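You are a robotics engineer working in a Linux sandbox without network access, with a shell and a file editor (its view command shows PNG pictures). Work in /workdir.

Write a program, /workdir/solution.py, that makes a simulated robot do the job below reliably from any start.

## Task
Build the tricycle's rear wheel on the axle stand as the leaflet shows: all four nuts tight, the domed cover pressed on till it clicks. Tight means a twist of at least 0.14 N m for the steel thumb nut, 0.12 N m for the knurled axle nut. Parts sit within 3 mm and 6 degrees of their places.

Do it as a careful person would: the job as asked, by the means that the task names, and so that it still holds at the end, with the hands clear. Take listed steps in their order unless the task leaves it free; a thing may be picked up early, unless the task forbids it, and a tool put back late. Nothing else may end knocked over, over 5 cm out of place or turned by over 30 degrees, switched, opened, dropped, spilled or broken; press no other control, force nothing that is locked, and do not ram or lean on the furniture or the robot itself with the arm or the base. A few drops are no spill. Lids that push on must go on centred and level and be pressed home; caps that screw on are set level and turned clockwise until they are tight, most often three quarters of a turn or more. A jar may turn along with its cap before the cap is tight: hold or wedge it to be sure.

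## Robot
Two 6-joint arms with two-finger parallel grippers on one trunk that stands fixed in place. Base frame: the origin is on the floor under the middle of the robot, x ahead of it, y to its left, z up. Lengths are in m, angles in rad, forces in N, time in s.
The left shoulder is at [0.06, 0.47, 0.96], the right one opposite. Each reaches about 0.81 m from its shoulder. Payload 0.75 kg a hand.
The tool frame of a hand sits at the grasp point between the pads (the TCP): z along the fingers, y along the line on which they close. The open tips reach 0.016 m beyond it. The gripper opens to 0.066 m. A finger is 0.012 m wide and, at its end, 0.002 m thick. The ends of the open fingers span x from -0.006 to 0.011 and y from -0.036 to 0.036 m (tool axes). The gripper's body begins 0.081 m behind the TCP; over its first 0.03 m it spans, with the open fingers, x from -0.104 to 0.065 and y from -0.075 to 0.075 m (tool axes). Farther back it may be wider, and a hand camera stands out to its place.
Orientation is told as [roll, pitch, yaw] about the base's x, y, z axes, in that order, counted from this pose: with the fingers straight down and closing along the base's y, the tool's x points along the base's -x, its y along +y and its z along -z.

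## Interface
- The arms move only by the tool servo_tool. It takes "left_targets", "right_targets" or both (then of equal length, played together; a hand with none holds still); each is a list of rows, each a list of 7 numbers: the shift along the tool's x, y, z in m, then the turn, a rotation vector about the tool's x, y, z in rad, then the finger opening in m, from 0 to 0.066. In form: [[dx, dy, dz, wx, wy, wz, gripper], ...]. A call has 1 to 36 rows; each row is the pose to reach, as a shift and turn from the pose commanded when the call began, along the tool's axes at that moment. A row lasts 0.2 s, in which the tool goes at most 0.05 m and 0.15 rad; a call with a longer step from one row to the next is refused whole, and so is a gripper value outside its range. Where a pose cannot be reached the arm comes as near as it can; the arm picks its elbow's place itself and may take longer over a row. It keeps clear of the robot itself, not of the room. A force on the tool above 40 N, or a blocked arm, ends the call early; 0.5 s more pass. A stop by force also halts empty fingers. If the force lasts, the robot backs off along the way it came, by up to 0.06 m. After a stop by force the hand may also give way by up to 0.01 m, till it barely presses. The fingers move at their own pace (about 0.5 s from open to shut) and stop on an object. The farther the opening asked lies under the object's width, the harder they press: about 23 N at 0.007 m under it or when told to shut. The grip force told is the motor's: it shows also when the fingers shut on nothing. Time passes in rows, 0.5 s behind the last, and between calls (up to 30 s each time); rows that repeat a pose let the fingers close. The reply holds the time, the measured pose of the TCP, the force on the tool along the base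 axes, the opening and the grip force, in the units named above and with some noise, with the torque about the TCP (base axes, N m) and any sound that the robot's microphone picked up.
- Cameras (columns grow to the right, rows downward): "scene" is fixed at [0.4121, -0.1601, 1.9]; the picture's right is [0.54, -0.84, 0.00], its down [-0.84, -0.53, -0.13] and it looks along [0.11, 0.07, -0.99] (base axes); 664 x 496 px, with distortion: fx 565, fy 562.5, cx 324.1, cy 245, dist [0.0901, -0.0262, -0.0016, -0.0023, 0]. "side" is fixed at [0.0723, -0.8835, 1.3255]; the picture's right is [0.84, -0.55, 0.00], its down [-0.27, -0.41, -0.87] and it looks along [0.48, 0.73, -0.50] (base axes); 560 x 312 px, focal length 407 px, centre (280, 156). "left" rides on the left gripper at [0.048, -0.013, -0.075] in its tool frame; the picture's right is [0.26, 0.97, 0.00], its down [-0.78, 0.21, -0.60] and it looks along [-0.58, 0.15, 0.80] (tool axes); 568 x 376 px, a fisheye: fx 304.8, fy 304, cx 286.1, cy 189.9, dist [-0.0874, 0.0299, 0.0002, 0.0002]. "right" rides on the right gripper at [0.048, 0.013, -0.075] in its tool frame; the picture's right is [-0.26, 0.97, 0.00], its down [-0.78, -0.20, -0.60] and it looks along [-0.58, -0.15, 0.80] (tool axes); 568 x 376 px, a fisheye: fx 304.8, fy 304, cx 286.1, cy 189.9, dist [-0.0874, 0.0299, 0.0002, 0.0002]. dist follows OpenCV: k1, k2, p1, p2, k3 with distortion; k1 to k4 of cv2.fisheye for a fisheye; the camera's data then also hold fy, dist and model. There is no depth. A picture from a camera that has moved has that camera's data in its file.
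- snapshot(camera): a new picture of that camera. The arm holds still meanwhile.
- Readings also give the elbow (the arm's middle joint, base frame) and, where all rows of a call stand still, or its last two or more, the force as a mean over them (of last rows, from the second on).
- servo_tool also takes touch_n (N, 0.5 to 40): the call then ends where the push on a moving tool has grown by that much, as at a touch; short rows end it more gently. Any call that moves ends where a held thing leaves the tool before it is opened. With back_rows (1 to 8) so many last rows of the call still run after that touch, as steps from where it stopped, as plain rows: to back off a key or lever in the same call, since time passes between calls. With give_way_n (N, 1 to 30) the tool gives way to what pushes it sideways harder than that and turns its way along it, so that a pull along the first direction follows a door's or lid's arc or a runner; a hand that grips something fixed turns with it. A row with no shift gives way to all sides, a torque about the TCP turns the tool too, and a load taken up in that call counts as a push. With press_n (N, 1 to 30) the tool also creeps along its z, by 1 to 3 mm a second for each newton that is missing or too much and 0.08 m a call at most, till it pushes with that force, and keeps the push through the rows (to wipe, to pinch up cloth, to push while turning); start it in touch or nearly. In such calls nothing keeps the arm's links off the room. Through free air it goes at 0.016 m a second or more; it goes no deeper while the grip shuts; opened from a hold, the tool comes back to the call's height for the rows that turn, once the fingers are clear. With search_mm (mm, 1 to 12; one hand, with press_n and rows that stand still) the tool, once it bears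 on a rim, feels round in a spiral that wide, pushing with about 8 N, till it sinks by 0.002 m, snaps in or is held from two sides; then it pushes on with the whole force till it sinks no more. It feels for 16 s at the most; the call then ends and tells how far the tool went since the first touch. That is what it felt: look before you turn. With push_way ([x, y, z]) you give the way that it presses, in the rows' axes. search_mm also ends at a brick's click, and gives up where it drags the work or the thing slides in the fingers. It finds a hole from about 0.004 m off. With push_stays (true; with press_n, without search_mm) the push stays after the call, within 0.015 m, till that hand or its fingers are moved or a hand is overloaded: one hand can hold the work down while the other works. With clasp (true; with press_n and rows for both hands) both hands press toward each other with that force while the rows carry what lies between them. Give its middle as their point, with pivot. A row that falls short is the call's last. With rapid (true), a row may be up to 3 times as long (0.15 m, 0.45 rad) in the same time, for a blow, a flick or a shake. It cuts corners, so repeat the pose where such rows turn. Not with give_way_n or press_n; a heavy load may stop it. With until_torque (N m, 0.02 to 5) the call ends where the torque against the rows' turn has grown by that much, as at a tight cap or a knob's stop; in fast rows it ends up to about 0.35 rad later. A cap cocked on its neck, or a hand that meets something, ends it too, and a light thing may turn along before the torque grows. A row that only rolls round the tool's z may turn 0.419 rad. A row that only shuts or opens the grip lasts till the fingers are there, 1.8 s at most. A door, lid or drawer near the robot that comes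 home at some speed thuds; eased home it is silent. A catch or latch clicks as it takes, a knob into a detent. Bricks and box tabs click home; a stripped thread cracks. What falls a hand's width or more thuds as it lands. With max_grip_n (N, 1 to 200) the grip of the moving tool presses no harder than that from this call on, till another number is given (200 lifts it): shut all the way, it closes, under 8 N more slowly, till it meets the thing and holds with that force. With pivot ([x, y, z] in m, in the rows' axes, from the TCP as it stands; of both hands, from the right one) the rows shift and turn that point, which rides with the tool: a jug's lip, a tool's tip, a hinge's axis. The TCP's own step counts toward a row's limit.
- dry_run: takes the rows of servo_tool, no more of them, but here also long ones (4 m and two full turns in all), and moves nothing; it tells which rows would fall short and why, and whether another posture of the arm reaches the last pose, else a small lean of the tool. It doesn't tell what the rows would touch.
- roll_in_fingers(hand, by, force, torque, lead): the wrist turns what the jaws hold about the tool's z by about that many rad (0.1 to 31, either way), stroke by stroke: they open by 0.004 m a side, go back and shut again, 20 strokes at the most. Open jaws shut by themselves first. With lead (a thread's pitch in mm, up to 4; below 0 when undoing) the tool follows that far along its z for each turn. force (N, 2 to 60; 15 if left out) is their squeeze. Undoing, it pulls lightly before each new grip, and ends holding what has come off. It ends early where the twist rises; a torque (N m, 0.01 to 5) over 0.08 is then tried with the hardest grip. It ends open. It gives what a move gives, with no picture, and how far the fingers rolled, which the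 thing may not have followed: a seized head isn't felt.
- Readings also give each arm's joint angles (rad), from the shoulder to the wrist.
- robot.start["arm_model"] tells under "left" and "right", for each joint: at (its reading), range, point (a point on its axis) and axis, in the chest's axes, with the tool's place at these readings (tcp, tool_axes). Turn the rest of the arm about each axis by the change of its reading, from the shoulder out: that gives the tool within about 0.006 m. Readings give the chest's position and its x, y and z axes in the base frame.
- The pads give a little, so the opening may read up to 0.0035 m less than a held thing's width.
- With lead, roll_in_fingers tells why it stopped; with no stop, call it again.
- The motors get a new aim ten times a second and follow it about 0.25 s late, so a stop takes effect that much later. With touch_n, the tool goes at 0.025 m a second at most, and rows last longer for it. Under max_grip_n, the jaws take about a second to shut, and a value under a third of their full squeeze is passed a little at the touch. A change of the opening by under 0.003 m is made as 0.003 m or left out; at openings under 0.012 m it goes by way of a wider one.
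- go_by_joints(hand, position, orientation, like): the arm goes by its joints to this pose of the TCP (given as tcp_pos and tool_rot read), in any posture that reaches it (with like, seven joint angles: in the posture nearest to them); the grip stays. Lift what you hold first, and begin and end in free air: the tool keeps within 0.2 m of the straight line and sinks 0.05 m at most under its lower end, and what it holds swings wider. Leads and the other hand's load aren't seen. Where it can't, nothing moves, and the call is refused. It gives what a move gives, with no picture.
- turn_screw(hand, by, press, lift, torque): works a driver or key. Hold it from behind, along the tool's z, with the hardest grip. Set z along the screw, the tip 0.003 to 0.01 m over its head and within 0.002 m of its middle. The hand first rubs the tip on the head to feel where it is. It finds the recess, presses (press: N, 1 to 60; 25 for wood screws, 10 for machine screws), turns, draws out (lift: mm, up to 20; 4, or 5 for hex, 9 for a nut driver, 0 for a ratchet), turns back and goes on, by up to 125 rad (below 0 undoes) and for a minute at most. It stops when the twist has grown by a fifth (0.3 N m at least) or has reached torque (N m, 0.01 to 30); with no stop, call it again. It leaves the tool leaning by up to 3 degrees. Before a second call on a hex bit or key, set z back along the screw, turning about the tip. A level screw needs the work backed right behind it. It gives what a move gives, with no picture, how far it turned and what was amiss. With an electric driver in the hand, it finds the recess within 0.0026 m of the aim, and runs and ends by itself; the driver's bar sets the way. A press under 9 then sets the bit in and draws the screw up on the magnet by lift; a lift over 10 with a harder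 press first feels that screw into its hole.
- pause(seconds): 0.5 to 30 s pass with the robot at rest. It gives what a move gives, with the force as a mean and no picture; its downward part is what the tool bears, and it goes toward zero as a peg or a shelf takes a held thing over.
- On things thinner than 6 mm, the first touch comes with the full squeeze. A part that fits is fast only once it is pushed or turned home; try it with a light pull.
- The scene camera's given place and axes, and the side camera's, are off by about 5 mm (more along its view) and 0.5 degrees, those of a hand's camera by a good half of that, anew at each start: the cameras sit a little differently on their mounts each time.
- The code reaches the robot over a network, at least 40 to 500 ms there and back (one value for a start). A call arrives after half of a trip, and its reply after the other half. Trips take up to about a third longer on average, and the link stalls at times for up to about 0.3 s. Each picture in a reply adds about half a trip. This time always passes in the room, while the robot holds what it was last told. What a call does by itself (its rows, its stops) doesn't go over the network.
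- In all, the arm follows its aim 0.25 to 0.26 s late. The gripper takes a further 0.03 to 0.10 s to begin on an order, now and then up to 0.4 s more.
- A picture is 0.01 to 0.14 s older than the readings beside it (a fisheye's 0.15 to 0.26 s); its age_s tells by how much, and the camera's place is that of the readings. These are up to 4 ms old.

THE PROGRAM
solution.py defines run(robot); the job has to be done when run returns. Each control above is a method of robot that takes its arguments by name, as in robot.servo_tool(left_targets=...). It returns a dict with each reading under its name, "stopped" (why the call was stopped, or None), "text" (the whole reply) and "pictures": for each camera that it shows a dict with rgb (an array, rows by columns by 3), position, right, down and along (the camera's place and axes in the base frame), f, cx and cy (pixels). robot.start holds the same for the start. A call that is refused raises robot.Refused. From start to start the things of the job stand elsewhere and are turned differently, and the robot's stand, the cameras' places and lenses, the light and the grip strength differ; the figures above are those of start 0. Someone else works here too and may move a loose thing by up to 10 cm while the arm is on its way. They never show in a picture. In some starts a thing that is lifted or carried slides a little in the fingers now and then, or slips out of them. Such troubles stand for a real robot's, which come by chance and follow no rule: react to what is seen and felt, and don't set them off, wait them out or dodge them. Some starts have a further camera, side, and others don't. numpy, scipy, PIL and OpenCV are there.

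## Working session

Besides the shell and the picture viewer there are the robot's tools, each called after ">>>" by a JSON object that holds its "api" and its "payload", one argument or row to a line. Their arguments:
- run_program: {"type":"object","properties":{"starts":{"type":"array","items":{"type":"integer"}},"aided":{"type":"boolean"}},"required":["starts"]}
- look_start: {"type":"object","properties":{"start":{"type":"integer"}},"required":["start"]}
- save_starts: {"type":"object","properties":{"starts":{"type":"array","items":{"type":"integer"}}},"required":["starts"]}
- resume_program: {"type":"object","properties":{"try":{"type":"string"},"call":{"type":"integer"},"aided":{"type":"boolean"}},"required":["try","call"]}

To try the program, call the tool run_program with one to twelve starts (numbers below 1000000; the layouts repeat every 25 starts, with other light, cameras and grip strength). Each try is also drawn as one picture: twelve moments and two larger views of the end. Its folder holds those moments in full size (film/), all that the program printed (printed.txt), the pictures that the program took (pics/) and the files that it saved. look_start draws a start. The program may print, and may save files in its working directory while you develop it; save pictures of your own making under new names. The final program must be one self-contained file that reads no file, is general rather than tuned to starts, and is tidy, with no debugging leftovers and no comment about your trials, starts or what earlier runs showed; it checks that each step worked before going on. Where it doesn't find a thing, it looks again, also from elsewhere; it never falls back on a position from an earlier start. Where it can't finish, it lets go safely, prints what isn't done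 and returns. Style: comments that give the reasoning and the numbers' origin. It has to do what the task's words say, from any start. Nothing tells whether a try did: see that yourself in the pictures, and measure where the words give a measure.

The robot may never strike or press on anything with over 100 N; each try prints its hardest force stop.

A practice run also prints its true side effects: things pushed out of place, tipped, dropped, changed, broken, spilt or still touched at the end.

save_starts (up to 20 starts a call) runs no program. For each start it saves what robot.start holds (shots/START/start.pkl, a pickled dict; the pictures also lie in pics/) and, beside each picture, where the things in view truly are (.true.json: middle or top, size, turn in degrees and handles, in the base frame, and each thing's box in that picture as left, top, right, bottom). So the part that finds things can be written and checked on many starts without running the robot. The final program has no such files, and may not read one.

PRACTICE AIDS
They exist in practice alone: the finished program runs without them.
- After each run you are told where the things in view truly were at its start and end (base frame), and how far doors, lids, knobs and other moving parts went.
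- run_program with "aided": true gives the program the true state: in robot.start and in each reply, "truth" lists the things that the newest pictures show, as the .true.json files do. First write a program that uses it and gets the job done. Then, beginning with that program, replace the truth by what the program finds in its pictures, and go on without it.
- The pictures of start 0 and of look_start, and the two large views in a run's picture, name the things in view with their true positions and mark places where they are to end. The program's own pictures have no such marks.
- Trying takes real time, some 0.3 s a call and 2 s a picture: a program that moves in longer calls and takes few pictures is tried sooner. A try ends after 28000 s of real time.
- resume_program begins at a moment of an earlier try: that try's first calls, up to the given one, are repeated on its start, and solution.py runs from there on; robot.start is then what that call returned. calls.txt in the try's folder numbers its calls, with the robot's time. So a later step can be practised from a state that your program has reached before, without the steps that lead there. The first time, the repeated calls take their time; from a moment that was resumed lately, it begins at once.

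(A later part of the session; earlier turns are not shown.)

View /workdir/tmp/p.png

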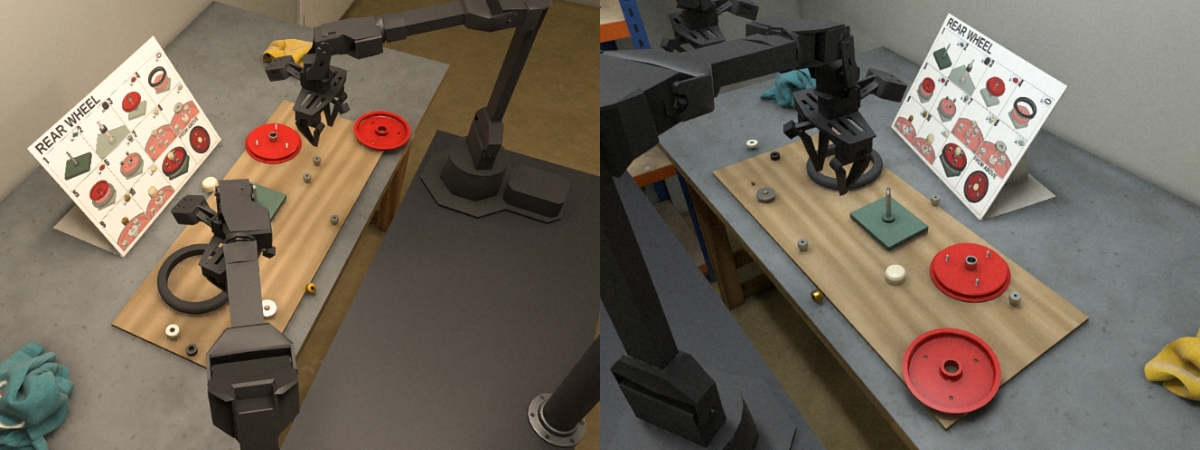

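```bash
cd /workdir; ls; wc -l src/*.py; cat build.sh; ls runs | tail -5; cat exp/full.py
```

```text
build.sh
dev
exp
last.sh
old
pics
runs
shots
solution.py
src
start0
tmp
   73 src/a_math.py
  317 src/b_fit.py
   83 src/c_shapes.py
  304 src/d_arm.py
  165 src/e_find.py
  317 src/f_bench.py
  287 src/g_handle.py
  379 src/h_job.py
 1925 total
#!/bin/bash
# build.sh [experiment file]: with an experiment, the dev harness is appended
cd /workdir
if [ -n "$1" ]; then cat src/*.py dev/harness.py "$1" > solution.py; else cat src/*.py > solution.py; fi
python3 -c "import ast;ast.parse(open('solution.py').read())" && wc -l solution.py
033_start0
034_start0
034_start1
035_start0
036_start0

def go(robot):
    _run(robot)
```

```bash
cd /workdir; cat src/h_job.py
```

```text
# ------------------------------------------------------------ building the wheel

ORDER = ("collar", "studded disc", "tyre", "drilled disc", "thumb nut", "thumb nut", "thumb nut",
         "bush", "washer", "axle nut", "cover")     # as on the leaflet
# Height of each part's underside over the board, in mm, from the stack of the parts' sizes: where
# it meets what it goes on, where it sits by its own weight, and where it ends.
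MEETS, SITS, HOME = (dict(zip(dict.fromkeys(ORDER), heights)) for heights in np.array([
    (92.8, 24.3, 24.3), (92.8, 36.3, 36.3), (48.5, 39.4, 39.4), (67.7, 50.3, 50.3), (64, 58.3, 53.3),
    (92.8, 58.3, 58.3), (92.8, 76.3, 76.3), (92.8, 89.3, 81.8), (95, 83.4, 82.3)]).T * MM)
NUTS = {"thumb nut": (0.8 * MM, 0.14), "axle nut": (1.25 * MM, 0.12)}     # pitch (M5, M8), twist asked
SEATED = 2.2 * MM       # the task allows 3 mm; a picture gives a height to about 0.7 mm
# Studs are told by their angle from the side of the wheel that is nearest to the right shoulder.
IN_REACH = 66 * DEG     # a nut can be set on a stud this far round
QUICK = 0.42            # rad a row, in the strokes that run a free nut down
WORK_ANGLE = 8 * DEG    # here the hand can swing round a thumb nut without meeting the axle


class Job(Handler):
    """Builds the wheel. A seat is a part's pose in the wheel's frame, so it follows stand and wheel."""

    def __init__(self, robot):
        super().__init__(robot)
        self.thumb_nuts = []    # the seats of those that are tight

    def start(self):
        for arm in self.arms:
            known = arm.calibrate_mount(self.robot.start["pictures"][arm.side])
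            self.rest(arm)
            if not known and not arm.calibrate_mount(self.picture(arm.side)):
                print(f"The {arm.side} fingers don't show clearly; going by the camera's given place.")
        cameras = ["scene"] * 2 + ["side"] * ("side" in self.robot.start["pictures"])
        if not any(self.find_board(self.picture(camera)) for camera in cameras):
            raise Trouble("the board with the axle stand is nowhere to be seen")
        self.survey()

    def picture(self, camera):
        return self.robot.snapshot(camera=camera)["pictures"][camera]

    # Seats.

    def on_wheel(self, seat, height):
        """Where a part is that is lined up with its seat, with its underside at that height."""
        return Body(seat.kind, np.r_[seat.p[:2], height], seat.R).borne_by(self.wheel.p, self.wheel.R)

    def angle_of(self, seat):
        return wrap(azimuth_of(self.wheel.R @ seat.p) - azimuth_of(self.right.shoulder - self.axle))

    def free_studs(self):
        seats = [Body("thumb nut", np.r_[stud * MM, 0]) for stud in STUDS]
        return [seat for seat in seats if all(norm((seat.p - nut.p)[:2]) > 0.01 for nut in self.thumb_nuts)]

    def seats(self, kind):
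        """All the ways in which a part may sit."""
        places = [np.zeros(3)]
        if kind == "thumb nut":
            places = [seat.p for seat in self.free_studs() if abs(self.angle_of(seat)) < IN_REACH + 10 * DEG]
        return [Body(kind, place + UP * SITS[kind], turn(UP * spin))
                for place in places for spin in (SPINS[::12] if kind == "drilled disc" else SPINS)]

    # Putting a part on.

    def hand_at(self, seat, height):
        part = self.on_wheel(seat, height)
        return hand_for(self.right.held, part.p, part.R)

    def height(self):
        """Of the held part's underside over the board."""
        return self.held(self.right)[0].p[2] - self.axle[2]

    def line_up(self, seat):
        """Bring the held part to just over its seat, correcting by eye on the way down."""
        arm, meets = self.right, MEETS[seat.kind]
        if self.height() < meets + 3 * MM and norm((self.held(arm)[0].p - self.on_wheel(seat, 0).p)[:2]) < 0.01:
            arm.rise(meets + 6 * MM - self.height(), rest=2)
        else:
            self.cross_to(arm, *self.hand_at(seat, CROSSING))
        for gap in np.array([7, 3, 3, 3]) * MM:
            self.check_hold(arm)
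            p, R = self.hand_at(seat, meets + gap)
            tolerance = np.array([0.6, 0.6, 1.8]) * MM
            if gap < 5 * MM and norm((arm.pose()[0] - p) / tolerance) < 1.6:
                break
            arm.settle(p, R, tolerance, 5, 0.008)

    def wiggle(self, seat, radius):
        """Stir the held part round its seat under a light push (4 N), so that it finds its way on."""
        arm, height, path = self.right, self.height() - 6 * MM, []
        for share in np.arange(1, 17) / 16:
            shift = radius * np.sin(np.pi * share) * heading(4 * np.pi * share)
            spin = radius / STUD_CIRCLE * np.sin(2 * np.pi * share) * (seat.kind == "drilled disc")
            part = self.on_wheel(seat, height)
            path.append(arm.solve(*hand_for(arm.held, part.p + shift, turn(UP * spin) @ part.R)))
        arm.follow(path, rest=2, free=False)

    def slide_on(self, seat):
        """Lower the held part in steps so short that the soft arm presses 7 N at most if it catches."""
        arm, sits, radii = self.right, SITS[seat.kind], [2.5 * MM, 1.5 * MM]
        while self.height() > sits + 1.5 * MM:
            goal = max(self.height() - 10 * MM, sits - 3 * MM)
            arm.move(*self.hand_at(seat, goal), 0.004, rest=2, free=False)
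            if self.height() > max(goal + 4 * MM, sits + 1.5 * MM):
                if not radii:
                    break
                self.wiggle(seat, radii.pop())

    def put_on(self, seat):
        """Put the held part on its seat and let go of it."""
        arm, kind = self.right, seat.kind
        # What is well onto the axle slides down by itself; anything else has to go most of the way.
        low_enough = max(MEETS[kind] - 9 * MM, (MEETS[kind] + SITS[kind]) / 2 if kind in NUTS else SITS[kind] + 3 * MM)
        for _ in range(3):
            self.line_up(seat)
            arm.sounds = ""
            self.slide_on(seat)
            self.check_hold(arm)
            if self.height() < low_enough:
                break
        else:
            arm.rise(MEETS[kind] + 0.01 - self.height())
            self.set_down(arm)
            raise Mishap(f"the {kind} would not go on")
        if kind in NUTS:    # a short twist starts the thread
            place = self.on_wheel(seat, self.height() - 1 * MM).p
            self.glide(arm.held, place, bearing(arm.pose()[1]) - 15 * DEG, free=False)
        if kind == "cover":
            self.press((8, 12, 16))
        self.let_go(arm, kind)

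    # Nuts and cover.

    def turned_to(self, seat, angle, height):
        """Reckon with the wheel turned so that a stud is at that angle; gives the seat's place then."""
        if seat.kind == "thumb nut":
            self.wheel.R = turn(UP * (angle - self.angle_of(seat))) @ self.wheel.R
        return self.on_wheel(seat, height).p

    def hand_on(self, held, place, azimuth):
        """The hand's pose on an upright part at that place, facing that way."""
        return hand_for(held, place, turn(UP * (azimuth - bearing(held.R.T))))

    def sweep(self, held, place, most):
        """The widest clockwise swing that the hand has round a nut: its merit, first and last azimuth."""
        azimuths = azimuth_of(place - self.right.shoulder) + np.linspace(most, -most, 19)
        eases = np.array([self.ease(self.right, *self.hand_on(held, place, azimuth), GRIPS[held.kind][0] + SPARE,
                                    rise=0.01) for azimuth in azimuths])
        best = (0,) + (bearing(self.right.pose()[1]),) * 2
        for free, run in itertools.groupby(range(19), key=lambda i: eases[i] > 0.03):
            run = list(run)
            first, last = azimuths[run[0]], azimuths[run[-1]]
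            best = max(best, (free * (first - last + 0.5 * eases[run].mean()), first, last), key=lambda way: way[0])
        return best

    def glide(self, held, place, azimuth, **options):
        """Swing the hand about a nut's axis, while the nut goes round the axle to `place`."""
        arm, middle = self.right, pinched(held)
        (p0, R0), (p1, R1) = arm.pose(), self.hand_on(held, place, azimuth)
        swung = wrap(bearing(R1) - bearing(R0))
        lean = rotvec(turn(-UP * swung) @ R1 @ R0.T)
        start, end = p0 + R0 @ middle - self.axle, p1 + R1 @ middle - self.axle
        round_axle = wrap(azimuth_of(end) - azimuth_of(start)) * (held.kind == "thumb nut")
        end, path, step = turn(-UP * round_axle) @ end, [], QUICK if options.get("rapid") else 0.125
        for s in eased(int(max(abs(swung), abs(round_axle), norm(lean)) / step) + 1):
            R = turn(UP * swung * s) @ turn(lean * s) @ R0
            path.append(arm.solve(self.axle + turn(UP * round_axle * s) @ (start + (end - start) * s) - R @ middle, R))
        return arm.follow(path, **options)

    def come_round(self, held, seat, height, azimuth):
        """Bring the open fingers down round a nut that is on its seat."""
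        arm = self.right
        arm.opening = GRIPS[seat.kind][0] + SPARE
        self.cross_to(arm, *self.hand_on(held, self.on_wheel(seat, height + 25 * MM).p, azimuth))
        self.look(arm, *([] if seat in self.thumb_nuts else [self.on_wheel(seat, height)]))
        for over, step in ((16 * MM, 0.012), (0, 0.006)):
            arm.settle(*self.hand_on(held, self.on_wheel(seat, height + over).p, azimuth), 1.5 * MM, 3, step)

    def turn_wheel(self, seat, height, by):
        """Turn the wheel by a thumb nut, hand and wheel as one."""
        arm, start = self.right, self.on_wheel(seat, height).p
        end, outward = self.axle + turn(UP * by) @ (start - self.axle), azimuth_of(start - arm.shoulder)

        def ease(held, azimuth):
            return min(self.ease(arm, *self.hand_on(held, start, azimuth), GRIPS[seat.kind][0] + SPARE),
                       arm.slack(*self.hand_on(held, end, azimuth + by)) / 0.3)

        held, azimuth = max(itertools.product([grasp(seat.kind, 0, slant) for slant in SLANTS],
                                              outward - by / 2 + np.arange(-30, 31, 10) * DEG),
                            key=lambda way: ease(*way))
        self.come_round(held, seat, height, azimuth)
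        self.close_on(arm, seat.kind)
        self.glide(held, end, azimuth + by - 3 * DEG, free=False)     # any twist left over tightens
        self.let_go_of_nut(held, seat)
        self.look(arm)

    def bring_free_stud(self):
        for _ in range(4):
            free = min(map(self.angle_of, self.free_studs()), key=abs)
            if abs(free) < IN_REACH:
                return
            seat = min(self.thumb_nuts, key=lambda seat: abs(self.angle_of(seat)))
            angle = self.angle_of(seat)
            goal = np.clip(angle - free + np.sign(free) * 50 * DEG, -72 * DEG, 72 * DEG)
            self.turn_wheel(seat, HOME["thumb nut"], goal - angle)
        raise Trouble("the wheel does not turn to a free stud")

    def let_go_of_nut(self, held, seat):
        """The hand tells where the nut has got to, and with it the wheel."""
        p, R = self.right.pose()
        self.turned_to(seat, self.angle_of(held.borne_by(p, R).within(self.wheel.p, self.wheel.R)), 0)
        self.let_go(self.right, seat.kind)

    def screw(self, seat, height):
        """Run a nut down stroke by stroke and tighten it."""
        arm, kind = self.right, seat.kind
        (pitch, twist), home, width = NUTS[kind], HOME[kind], GRIPS[kind][0]
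        if kind == "thumb nut" and abs(self.angle_of(seat) - WORK_ANGLE) > 15 * DEG:
            self.turn_wheel(seat, height, WORK_ANGLE - self.angle_of(seat))
        place = self.on_wheel(seat, home).p
        _, first, last, held = max(((*self.sweep(held, place, 45 * DEG), held)
                                    for held in (grasp(kind, 0, slant) for slant in SLANTS)), key=lambda way: way[0])
        if first - last < 20 * DEG:
            raise Trouble(f"there is no room to turn the {kind}")
        self.come_round(held, seat, height, first)
        # A free nut takes under 0.07 N m and is run down quickly. Once it bears, two slow strokes go well
        # beyond the twist asked, or until the fingers slip; more follow until one shows that twist.
        advance, firm = pitch * (first - last) / (2 * np.pi), 0
        for stroke in range(int(1.4 * (height - home + 1 * MM) / advance) + 10):
            height = max(height - advance, home)
            place = self.turned_to(seat, WORK_ANGLE, height)
            bears = not self.glide(held, place - UP * 0.7 * MM, last, free=False, opening=0, rapid=not firm,
                                   until_torque=(0.07, 0.2, 0.2, twist)[min(firm, 3)])
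            self.check_grip(arm, kind)
            if bears and firm >= 3:
                return self.let_go_of_nut(held, seat)
            firm += firm > 0 or bears
            if firm:
                arm.push(0)
            # A nut that bears drags the wheel round; fingers that open less bring it back.
            self.glide(held, place, first, opening=width + (SPARE / 2 if firm else SPARE), rapid=True)
            arm.settle(*self.hand_on(held, place, first), 2.5 * MM, 4, 0.006)
            if stroke % 5 == 4 and not firm:
                nut = self.gauge(self.look(arm, self.on_wheel(seat, height)), seat)
                height = np.clip((height + nut.p[2] - self.axle[2]) / 2, home, SITS[kind]) if nut else height
        arm.rise(HOVER)
        raise Mishap(f"the {kind} does not get tight")

    def press(self, forces):
        """Push straight down, harder and harder, until the cover clicks."""
        for force in forces:
            if not self.clicked():
                self.right.push(-UP * force)

    def clicked(self):
        return "snap" in self.right.sounds or "click" in self.right.sounds

    def press_dome(self, seat):
        """Where the fingers slid on the cover's wall, their shut tips press on its top."""
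        arm, top = self.right, self.on_wheel(seat, SITS["cover"] + HEIGHT["cover"]).p
        outward = azimuth_of(top - arm.shoulder)
        ways = [leaning(outward, slant) for slant in SLANTS]
        R = max(ways, key=lambda R: min(arm.slack(top + UP * 0.03 - R @ PINCH, R), 0.15) - 0.1 * R[2, 2])
        tip = TIP_CORNERS[(TIP_CORNERS @ R[2]).argmin()]
        arm.opening = 0
        self.cross_to(arm, top + UP * 25 * MM - R @ tip, R)
        arm.settle(top + UP * 3 * MM - R @ tip, R, 1.5 * MM, 3, 0.008)
        arm.move(top - UP * 3 * MM - R @ tip, R, 0.003, free=False)
        self.press((10, 15, 20, 25, 30))
        self.let_go(arm, "cover")

    # Checking.

    def gauge(self, view, seat):
        """The part as the view shows it, anywhere on its way down to its seat; None if it isn't there."""
        others, best = self.things(), (0, None)
        for height in np.arange(HOME[seat.kind], MEETS[seat.kind] + 2 * MM, 0.7 * MM):
            part = self.on_wheel(seat, height)
            _, uv, normal, _ = visible_edges(view, part, others)
            if len(uv) > 15:
                best = max(best, (edge_agreement(view, view.edges(), uv, normal) * np.sqrt(len(uv)), part),
                           key=lambda trial: trial[0])
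        part = best[1]
        if part is None:
            return None
        if part.kind == "studded disc":     # it may have spun on its way down
            spun_to_edges(view, part, others, np.arange(-60, 60, 1.5) * DEG)
        fit([view], [expect(part, (0.7 * MM, 0.7 * MM, 1.5 * MM), 0.03)], (3, 2, 1.5), others)
        part.views = [view]
        return part if part.match > 0.4 else None

    def inspect(self, seat):
        """See that a part which was let go is on its seat, if need be from a second place."""
        expected = self.on_wheel(seat, SITS[seat.kind])
        part = self.gauge(self.look(self.right, expected), seat)
        if part is None:
            view = self.look_at(self.right, expected.middle, 0.12 + RADIUS[seat.kind])
            part = view and self.gauge(view, seat)
        if part and part.kind == "studded disc":
            self.wheel.R = turn(UP * azimuth_of(part.R[:, 0]))
        return part

    def enter(self, seat):
        """Count a part as built. From now on it is a landmark; the tyre, with its play, only hides."""
        kind, place = seat.kind, np.r_[seat.p[:2], HOME[seat.kind]]
        names = ("tubes",) if kind == "tyre" else ("tubes", "rings", "walls")
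        self.stand.shape = self.stand.shape.joined(seat.shape, place, True, names)
        self.wheel.shape = self.wheel.shape.joined(seat.shape, place, False, names)
        self.built.append(kind)
        self.thumb_nuts += [seat] * (kind == "thumb nut")
        alike = sorted((body for body in self.loose if body.kind == kind), key=lambda body: -body.merit)
        self.loose = [body for body in self.loose if body not in alike[ORDER.count(kind) - self.built.count(kind):]]

    def recover(self):
        """After a mishap: note what has fallen from the fingers, and get them clear."""
        for arm in self.arms:
            arm.push(0)
            if arm.held and arm.width < GRIPS[arm.held.kind][0] - 6 * MM:
                place, kind, arm.held = self.held(arm)[0].middle, arm.held.kind, None
                self.loose.append(Body(kind, np.r_[place[:2], self.floor(place)]))
            if not arm.held:
                arm.grip(arm.width + SPARE)
            if arm.pose()[0][2] < self.board.p[2] + CROSSING + 0.02:
                arm.rise(HOVER)

    def mount(self, kind):
        """One part, from finding it to seeing it home; after a mishap, from wherever it then is."""
        seat, fast, tight, mishap = None, False, False, None
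        for _ in range(12):
            try:
                if mishap:
                    self.recover()
                mishap, holding = None, self.right.held or self.left.held
                if holding or seat is None:
                    if kind == "thumb nut" and not holding:
                        self.bring_free_stud()
                    seat = self.take(kind, self.seats(kind))
                    self.put_on(seat)
                clicked = kind == "cover" and self.clicked()
                part = self.inspect(seat)
                height = part.p[2] - self.axle[2] if part else HOME[kind]
                if not (part or fast or clicked):
                    seat = None
                elif not (fast or clicked) and (height > SITS[kind] + SEATED or part.tilt > 5 * DEG):
                    arm, held = self.choose_grasp(part, self.seats(kind))
                    self.pick(arm, part, held)
                elif kind in NUTS and not (tight and height < HOME[kind] + SEATED):
                    fast = True     # on its thread: from now on it must not be pulled at
                    self.screw(seat, np.clip(height, HOME[kind], SITS[kind]))
                    tight = True
                elif kind == "cover" and not clicked:
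                    self.press_dome(seat)
                else:
                    return self.enter(seat)
            except Mishap as error:
                mishap = error
                print(f"Trying again: {mishap}.")
        raise Trouble(f"the {kind} could not be fitted")

    def finish(self):
        """Leave nothing in the hands, and take them out of the way."""
        for arm in self.arms:
            if arm.held:
                self.set_down(arm)
            self.rest(arm)


def run(robot):
    job = Job(robot)
    try:
        job.start()
        for kind in ORDER:
            job.mount(kind)
        print("The wheel is built: four nuts tight, the cover clicked home.")
    except (Trouble, robot.Refused) as trouble:
        print(f"Stopped: {trouble}. Not done: {', '.join(ORDER[len(job.built):])}.")
    try:
        job.finish()
    except (Trouble, robot.Refused) as trouble:
        print(f"The hands could not be cleared: {trouble}.")
```

```bash
cd /workdir; cat src/g_handle.py
```

```text
# -------------------------------------------------------- taking and passing parts

PINCH = np.array([3.5, 0, 11]) * MM     # in the tool frame: where the toed-in fingertips press
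TIP_CORNERS = FINGER[0][:2]
# For each part, in mm: the width that the fingers meet, the best height to pinch it at, and the
# height of what lies under the fingertips there (on the board, on the part or on the wheel).
GRIPS = {kind: np.array(sizes) * MM for kind, sizes in {
    "collar": (21.4, 7, 0), "studded disc": (21.6, 26, 12), "tyre": (19.3, 14, 8),
    "drilled disc": (32.2, 10, 2.7), "thumb nut": (19.8, 15.5, 0), "bush": (26, 15, 10), "washer": (39.2, 3, 0),
    "axle nut": (21, 9, 2), "cover": (38, 10, 2.5)}.items()}
TYRE_WALL = 76.3 * MM       # radius of the middle of the tyre's wall
PLAY = 14 * MM              # the fingers come down this much wider than the part
SPARE = 10 * MM             # and let go of it by this much, where there is less room
CROSSING = 107 * MM         # height over the board at which a part clears the axle
HOVER = 32 * MM             # height over a grasp from which the hand looks and comes down
SPINS = np.arange(0, 360, 10) * DEG
SLANTS = np.arange(0, 51, 5) * DEG      # far from the shoulder, the fingers have to lean outwards


def grasp(kind, spin, slant, side=1):
    """A part as it sits in the hand, taken with the fingers at `slant` to its axis.

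    The tyre is too wide for the hand and is taken by its wall, on the hand's left or right `side`.
    """
    _, height, ledge = GRIPS[kind]
    R = leaning(spin, slant)
    p = -R @ PINCH + (side * TYRE_WALL * R[:, 1] if kind == "tyre" else 0)
    p[2] += max(height, ledge + 0.8 * MM - ((TIP_CORNERS - PINCH) @ R[2]).min())
    return Body(kind, -p @ R, R.T)


def hand_for(held, p, R):
    """The hand's pose that puts what it holds at the pose p, R."""
    R = R @ held.R.T
    return p - R @ held.p, R


def pinched(held):
    """The point on a held part's axis that lies between the fingertips, in the tool frame."""
    return held.p + held.axis * GRIPS[held.kind][1]


def lowest_point(body):
    """Height of the lowest point of a part, however it is turned."""
    _, _, _, outer, z0, z1 = body.shape.tubes.T
    return body.p[2] + (np.minimum(z0 * body.axis[2], z1 * body.axis[2]) - outer * np.sin(body.tilt)).min()


def lowest_tip(p, R, opening):
    return p[2] + (TIP_CORNERS @ R[2]).min() - abs(R[2, 1]) * opening / 2


class Handler(Bench):
    """Finds parts, picks them up, and passes or turns them until the right hand holds them well."""

    def ease(self, arm, p, R, opening, but=None, rise=HOVER, stretch=False):
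        """Up to 1: how well a hand reaches a pose from above and has room there; 0 or less: not at all."""
        reach = (min(arm.slack(p, R, stretch), arm.slack(p + UP * rise, R, stretch)) - 0.015) / 0.3
        if reach <= 0:
            return 0.0
        room = (self.clearance(p, R, opening, but) - 1 * MM) / (4.5 * MM)
        return min(reach, room, 1) * (0.6 + 0.2 * np.cos(arm.solve(p, R)[[3, 5]]).sum())

    def best_seat(self, held, seats):
        """Of the seats (poses in the wheel's frame), the easiest for this hold: (ease, seat)."""
        def ease(seat):
            part = seat.borne_by(self.wheel.p + UP * 2 * MM, self.wheel.R)      # it may slide the last 2 mm
            return self.ease(self.right, *hand_for(held, part.p, part.R), GRIPS[held.kind][0] + SPARE,
                             rise=CROSSING - seat.p[2])

        return max(((ease(seat), seat) for seat in seats), key=lambda way: way[0])

    def grasps(self, arm, part, slants, stretch=False):
        """The grasps that this arm can take on a part where it lies: (ease, slant, the part in the hand)."""
        opening = GRIPS[part.kind][0] + PLAY
        for slant, spin, side in itertools.product(slants, SPINS, (1, -1) if part.kind == "tyre" else (1,)):
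            held = grasp(part.kind, spin, slant, side)
            p, R = hand_for(held, part.p, part.R)
            if R[2, 2] > -0.53 or abs(R[2, 1]) > 0.3:       # from above, and closing about level
                continue
            floor = max(self.floor(p + R @ (PINCH + ACROSS * s * opening / 2)) for s in (1, -1))
            short = max(floor + 0.5 * MM - lowest_tip(p, R, opening), 0)
            if short < 3 * MM:
                held.p = held.p - UP * short @ R
                ease = self.ease(arm, p + UP * short, R, opening, part, stretch=stretch)
                if ease > 0:
                    yield ease * (1 - 2 * abs(R[2, 1])) * (1 - short / (6 * MM)), slant, held

    def locate(self, kind):
        """The part of this kind, freshly seen from close by; if it was moved, it is sought again."""
        for _ in range(5):
            parts = [body for body in self.loose if body.kind == kind]
            if not parts:
                self.survey()
                continue
            part = max(parts, key=lambda body: body.merit)
            arm = self.nearer_arm(part.p)
            self.loose.remove(part)
            for distance in (0.12 + RADIUS[kind], 0.25):
                self.loose.append(part)
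                view = self.look_at(arm, part.middle, distance)
                self.loose.remove(part)
                if view is None:
                    continue
                found = self.recognise(view, part.middle, SMALL if kind in SMALL else (kind,))
                if found:
                    self.note(found)
                else:
                    self.spot_big(view)
                    self.spot_small(view)
                if found and found.kind == kind and found in self.loose:
                    found.views = [view]
                    return found
                if any(body.kind == kind for body in self.loose) and kind != "thumb nut":
                    break
        raise Trouble(f"the {kind} is nowhere to be seen")

    def check_grip(self, arm, kind):
        if arm.width < GRIPS[kind][0] - 6 * MM:
            raise Mishap(f"the {kind} is not between the fingers")

    def close_on(self, arm, kind):
        arm.grip(0)
        self.check_grip(arm, kind)

    def let_go(self, arm, kind, rise=HOVER):
        """Take the strain off the arm first, or it would spring and drag things as the fingers open."""
        arm.push(0)
        arm.held = None
        arm.grip(GRIPS[kind][0] + SPARE)
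        arm.rise(rise, rest=2)

    def pick(self, arm, part, held, giver=None):
        """Take a part with this grasp, from where it lies or from the other hand."""
        p, R = hand_for(held, part.p, part.R)
        if not giver:
            self.rest(self.other(arm))
        arm.opening = GRIPS[part.kind][0] + PLAY
        self.cross_to(arm, p + UP * HOVER, R)
        view, seen = self.look(arm), part.copy()
        others = self.standing() if giver else self.things(part)
        self.refine(seen, [view], part.resting, others, (6, 4, 3, 2, 1.5))
        if seen.match < 0.4 or norm(seen.p - part.p) > 5 * MM:
            raise Mishap(f"the {part.kind} is not where it was seen")
        self.refine(seen, [view] + part.views, False, others, (2, 1.5), steady=part.resting)
        p = p + seen.middle - part.middle
        arm.settle(p + UP * 12 * MM, R, np.array([1.2, 1.2, 3]) * MM, 4, 0.012)
        arm.settle(p, R, np.array([1, 1, 0.7]) * MM, 6, 0.005)
        self.close_on(arm, part.kind)
        arm.held = held = seen.within(*arm.pose())
        if part.kind != "tyre":     # the fingers centre it
            held.p = held.p - ACROSS * pinched(held)[1]
        if giver:
            self.let_go(giver, part.kind, 0.05)
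            self.rest(giver)
        else:
            self.loose = [body for body in self.loose if body is not part]
            arm.rise(HOVER, rest=2)
        self.check_hold(arm)

    def check_hold(self, arm):
        """Look, and measure how the part sits in the hand, where it may have slid or swung."""
        view, held = self.look(arm), arm.held
        self.check_grip(arm, held.kind)
        p, R = arm.hand_in(view)
        body, best = expect(held.borne_by(p, R), 1.5 * MM, 0.1, 0.03), -np.inf
        x, z = np.mgrid[-7:7.1:0.7, -7:7.1:1.0].reshape(2, -1) * MM
        shifts = np.c_[x, 0 * x, z] @ R.T
        for pivot in (0, -0.1, 0.1, -0.2, 0.2):
            trial = held.within(PINCH, np.eye(3)).borne_by(p + R @ PINCH, R @ turn(ACROSS * pivot))
            local, _, normal, _ = visible_edges(view, trial, self.standing(), 5)
            if len(local):
                uv = view.project(trial.p + local @ trial.R.T + shifts[:, None])
                score = edge_agreement(view, view.edges(), uv, normal) - 5 * np.hypot(x, z) - 0.2 * abs(pivot)
                if score.max() > best:
                    best, body.p, body.R = score.max(), trial.p + shifts[score.argmax()], trial.R
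        fit([view], [body], (3, 2, 1.5), self.standing())
        if body.match > 0.4:
            arm.held = body.within(p, R)
        return body

    def free_spots(self, kind):
        """Places on the board that both hands reach and nothing lies near, the best first."""
        x, y = np.mgrid[-0.12:0.121:0.02, -0.36:0.361:0.02].reshape(2, -1)
        X = self.board.p + np.c_[x, y, 0 * x] @ self.board.R.T
        room = np.min([body.shape.distance((X + UP * 0.008 - body.p) @ body.R)
                       for body in self.standing()]
                      + [np.linalg.norm(X - place, axis=1) - 0.015 for place in self.doubtful()], 0) - RADIUS[kind]
        far = np.linalg.norm((X - self.right.shoulder)[:, :2], axis=1)
        return X, np.minimum(room / 0.045, 1) - np.abs(far - 0.62) / 0.2 - 9 * (room < 0.012) - 9 * (far > 0.7)

    def way_down(self, arm, held):
        """The best way to stand a held part on a free spot, as upright as the hand allows: merit, pose."""
        opening = GRIPS[held.kind][0] + PLAY
        spots, merit = self.free_spots(held.kind)
        merit -= np.maximum(np.linalg.norm((spots - arm.shoulder)[:, :2], axis=1) - 0.62, 0) / 0.1
        best = (-np.inf, None, None)
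        upright = -rotvec(swing(FINGERS_DOWN @ held.axis, UP))[1]
        for lean in np.clip(upright + np.array([0, 8, -8]) * DEG, -31 * DEG, 50 * DEG):
            for i, azimuth in itertools.product(np.argsort(-merit)[:10], SPINS[::2]):
                R = leaning(azimuth, lean)
                body = Body(held.kind, R @ held.p, R @ held.R)
                if merit[i] + 1 - 2 * body.tilt > best[0]:
                    p = spots[i] - body.middle * (1, 1, 0) - UP * min(lowest_point(body), lowest_tip(np.zeros(3), R, 0))
                    ease = self.ease(arm, p, R, opening)
                    if ease > 0 and merit[i] + ease - 2 * body.tilt > best[0]:
                        best = (merit[i] + ease - 2 * body.tilt, p, R)
        return best

    def set_down(self, arm):
        merit, p, R = self.way_down(arm, arm.held)
        if merit < -5:
            raise Trouble(f"there is no place to put the {arm.held.kind} down")
        self.cross_to(arm, p + UP * 20 * MM, R)
        self.check_hold(arm)
        body = arm.held.borne_by(p, R)
        p = p + UP * (self.board.p[2] - min(lowest_point(body), lowest_tip(p, R, 0)))
        arm.move(p + UP * 5 * MM, R, 0.008, rest=2)
        arm.move(p - UP * 1 * MM, R, 0.004, rest=2, free=False)
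        if arm.pose()[0][2] > p[2] + 4 * MM:
            self.strange.append(body.middle)
            raise Mishap(f"something is in the way of the {body.kind}")
        self.loose += self.held(arm)
        self.let_go(arm, body.kind)

    def hand_over(self, seats):
        """The tyre is too big for any free spot, so it goes from the left hand to the right in the air."""
        left, right = self.arms
        centre, apart = np.array([0.47, 0, self.board.p[2] + 0.13]), 38 * DEG
        self.rest(right)
        for _ in range(2):      # the second time with its sag in the fingers known
            self.cross_to(left, *hand_for(left.held, centre, turn(UP * (-apart - bearing(left.held.R.T)))))
            self.check_hold(left)
        tyre, = self.held(left)
        ways = [grasp("tyre", apart - azimuth_of(tyre.R[:, 0]), slant, -1) for slant in SLANTS[4:]]
        held = max(ways, key=lambda held: min(self.ease(right, *hand_for(held, tyre.p, tyre.R), 0),
                                              self.best_seat(held, seats)[0]))
        self.pick(right, tyre, held, left)

    def choose_grasp(self, part, seats):
        """The arm and its grasp: one that also serves on a seat, else one to stand the part better."""
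        seat_ease, ways = {}, []
        for ease, slant, held in self.grasps(self.right, part, SLANTS):
            # Only the drilled disc's spin in the hand matters on the seat, and the tyre's side.
            key = (slant, held.p[1] > 0.03, bearing(held.R.T) if part.kind == "drilled disc" else 0)
            if key not in seat_ease:
                seat_ease[key] = self.best_seat(held, seats)[0]
            if seat_ease[key] > 0:
                ways.append((min(ease, seat_ease[key]) + 0.2 * ease - 0.3 * slant, self.right, held))
        for stretch in (False, True):
            ways = ways or list(self.first_grasps(part, stretch))
        if not ways:
            raise Trouble(f"neither hand can get at the {part.kind}")
        return max(ways, key=lambda way: way[0])[1:]

    def first_grasps(self, part, stretch):
        """Grasps on a part that is out of the right hand's easy reach, or lies askew: (merit, arm, hold)."""
        for arm in self.arms:
            best, slants = {}, np.arange(-170, 181, 10) * DEG
            if stretch:     # so far out, few slants serve
                slants = np.arange(-180, 180, 2.5) * DEG
            for ease, slant, held in self.grasps(arm, part, slants, stretch):
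                if part.kind == "tyre" and arm is self.left and held.p[1] < 0 and slant > 15 * DEG:
                    yield 9 + ease - abs(slant - 30 * DEG), arm, held       # this way it can be handed over
                best[slant] = max(best.get(slant, (0, None)), (ease, held), key=lambda way: way[0])
            for ease, held in best.values():
                yield ease * (1 + 3 * stretch) + self.way_down(arm, held)[0], arm, held

    def take(self, kind, seats):
        """Get a part into the right hand, held so that it can go on one of the seats; gives that seat."""
        for _ in range(10):
            if self.left.held and kind == "tyre" and self.left.held.p[1] < 0:
                self.hand_over(seats)
            elif self.left.held:
                self.set_down(self.left)
            elif self.right.held:
                ease, seat = self.best_seat(self.right.held, seats)
                if ease > 0:
                    return seat
                self.set_down(self.right)
            else:
                part = self.locate(kind)
                arm, held = self.choose_grasp(part, seats)
                self.pick(arm, part, held)
        raise Trouble(f"no grasp on the {kind} serves to put it on")
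```

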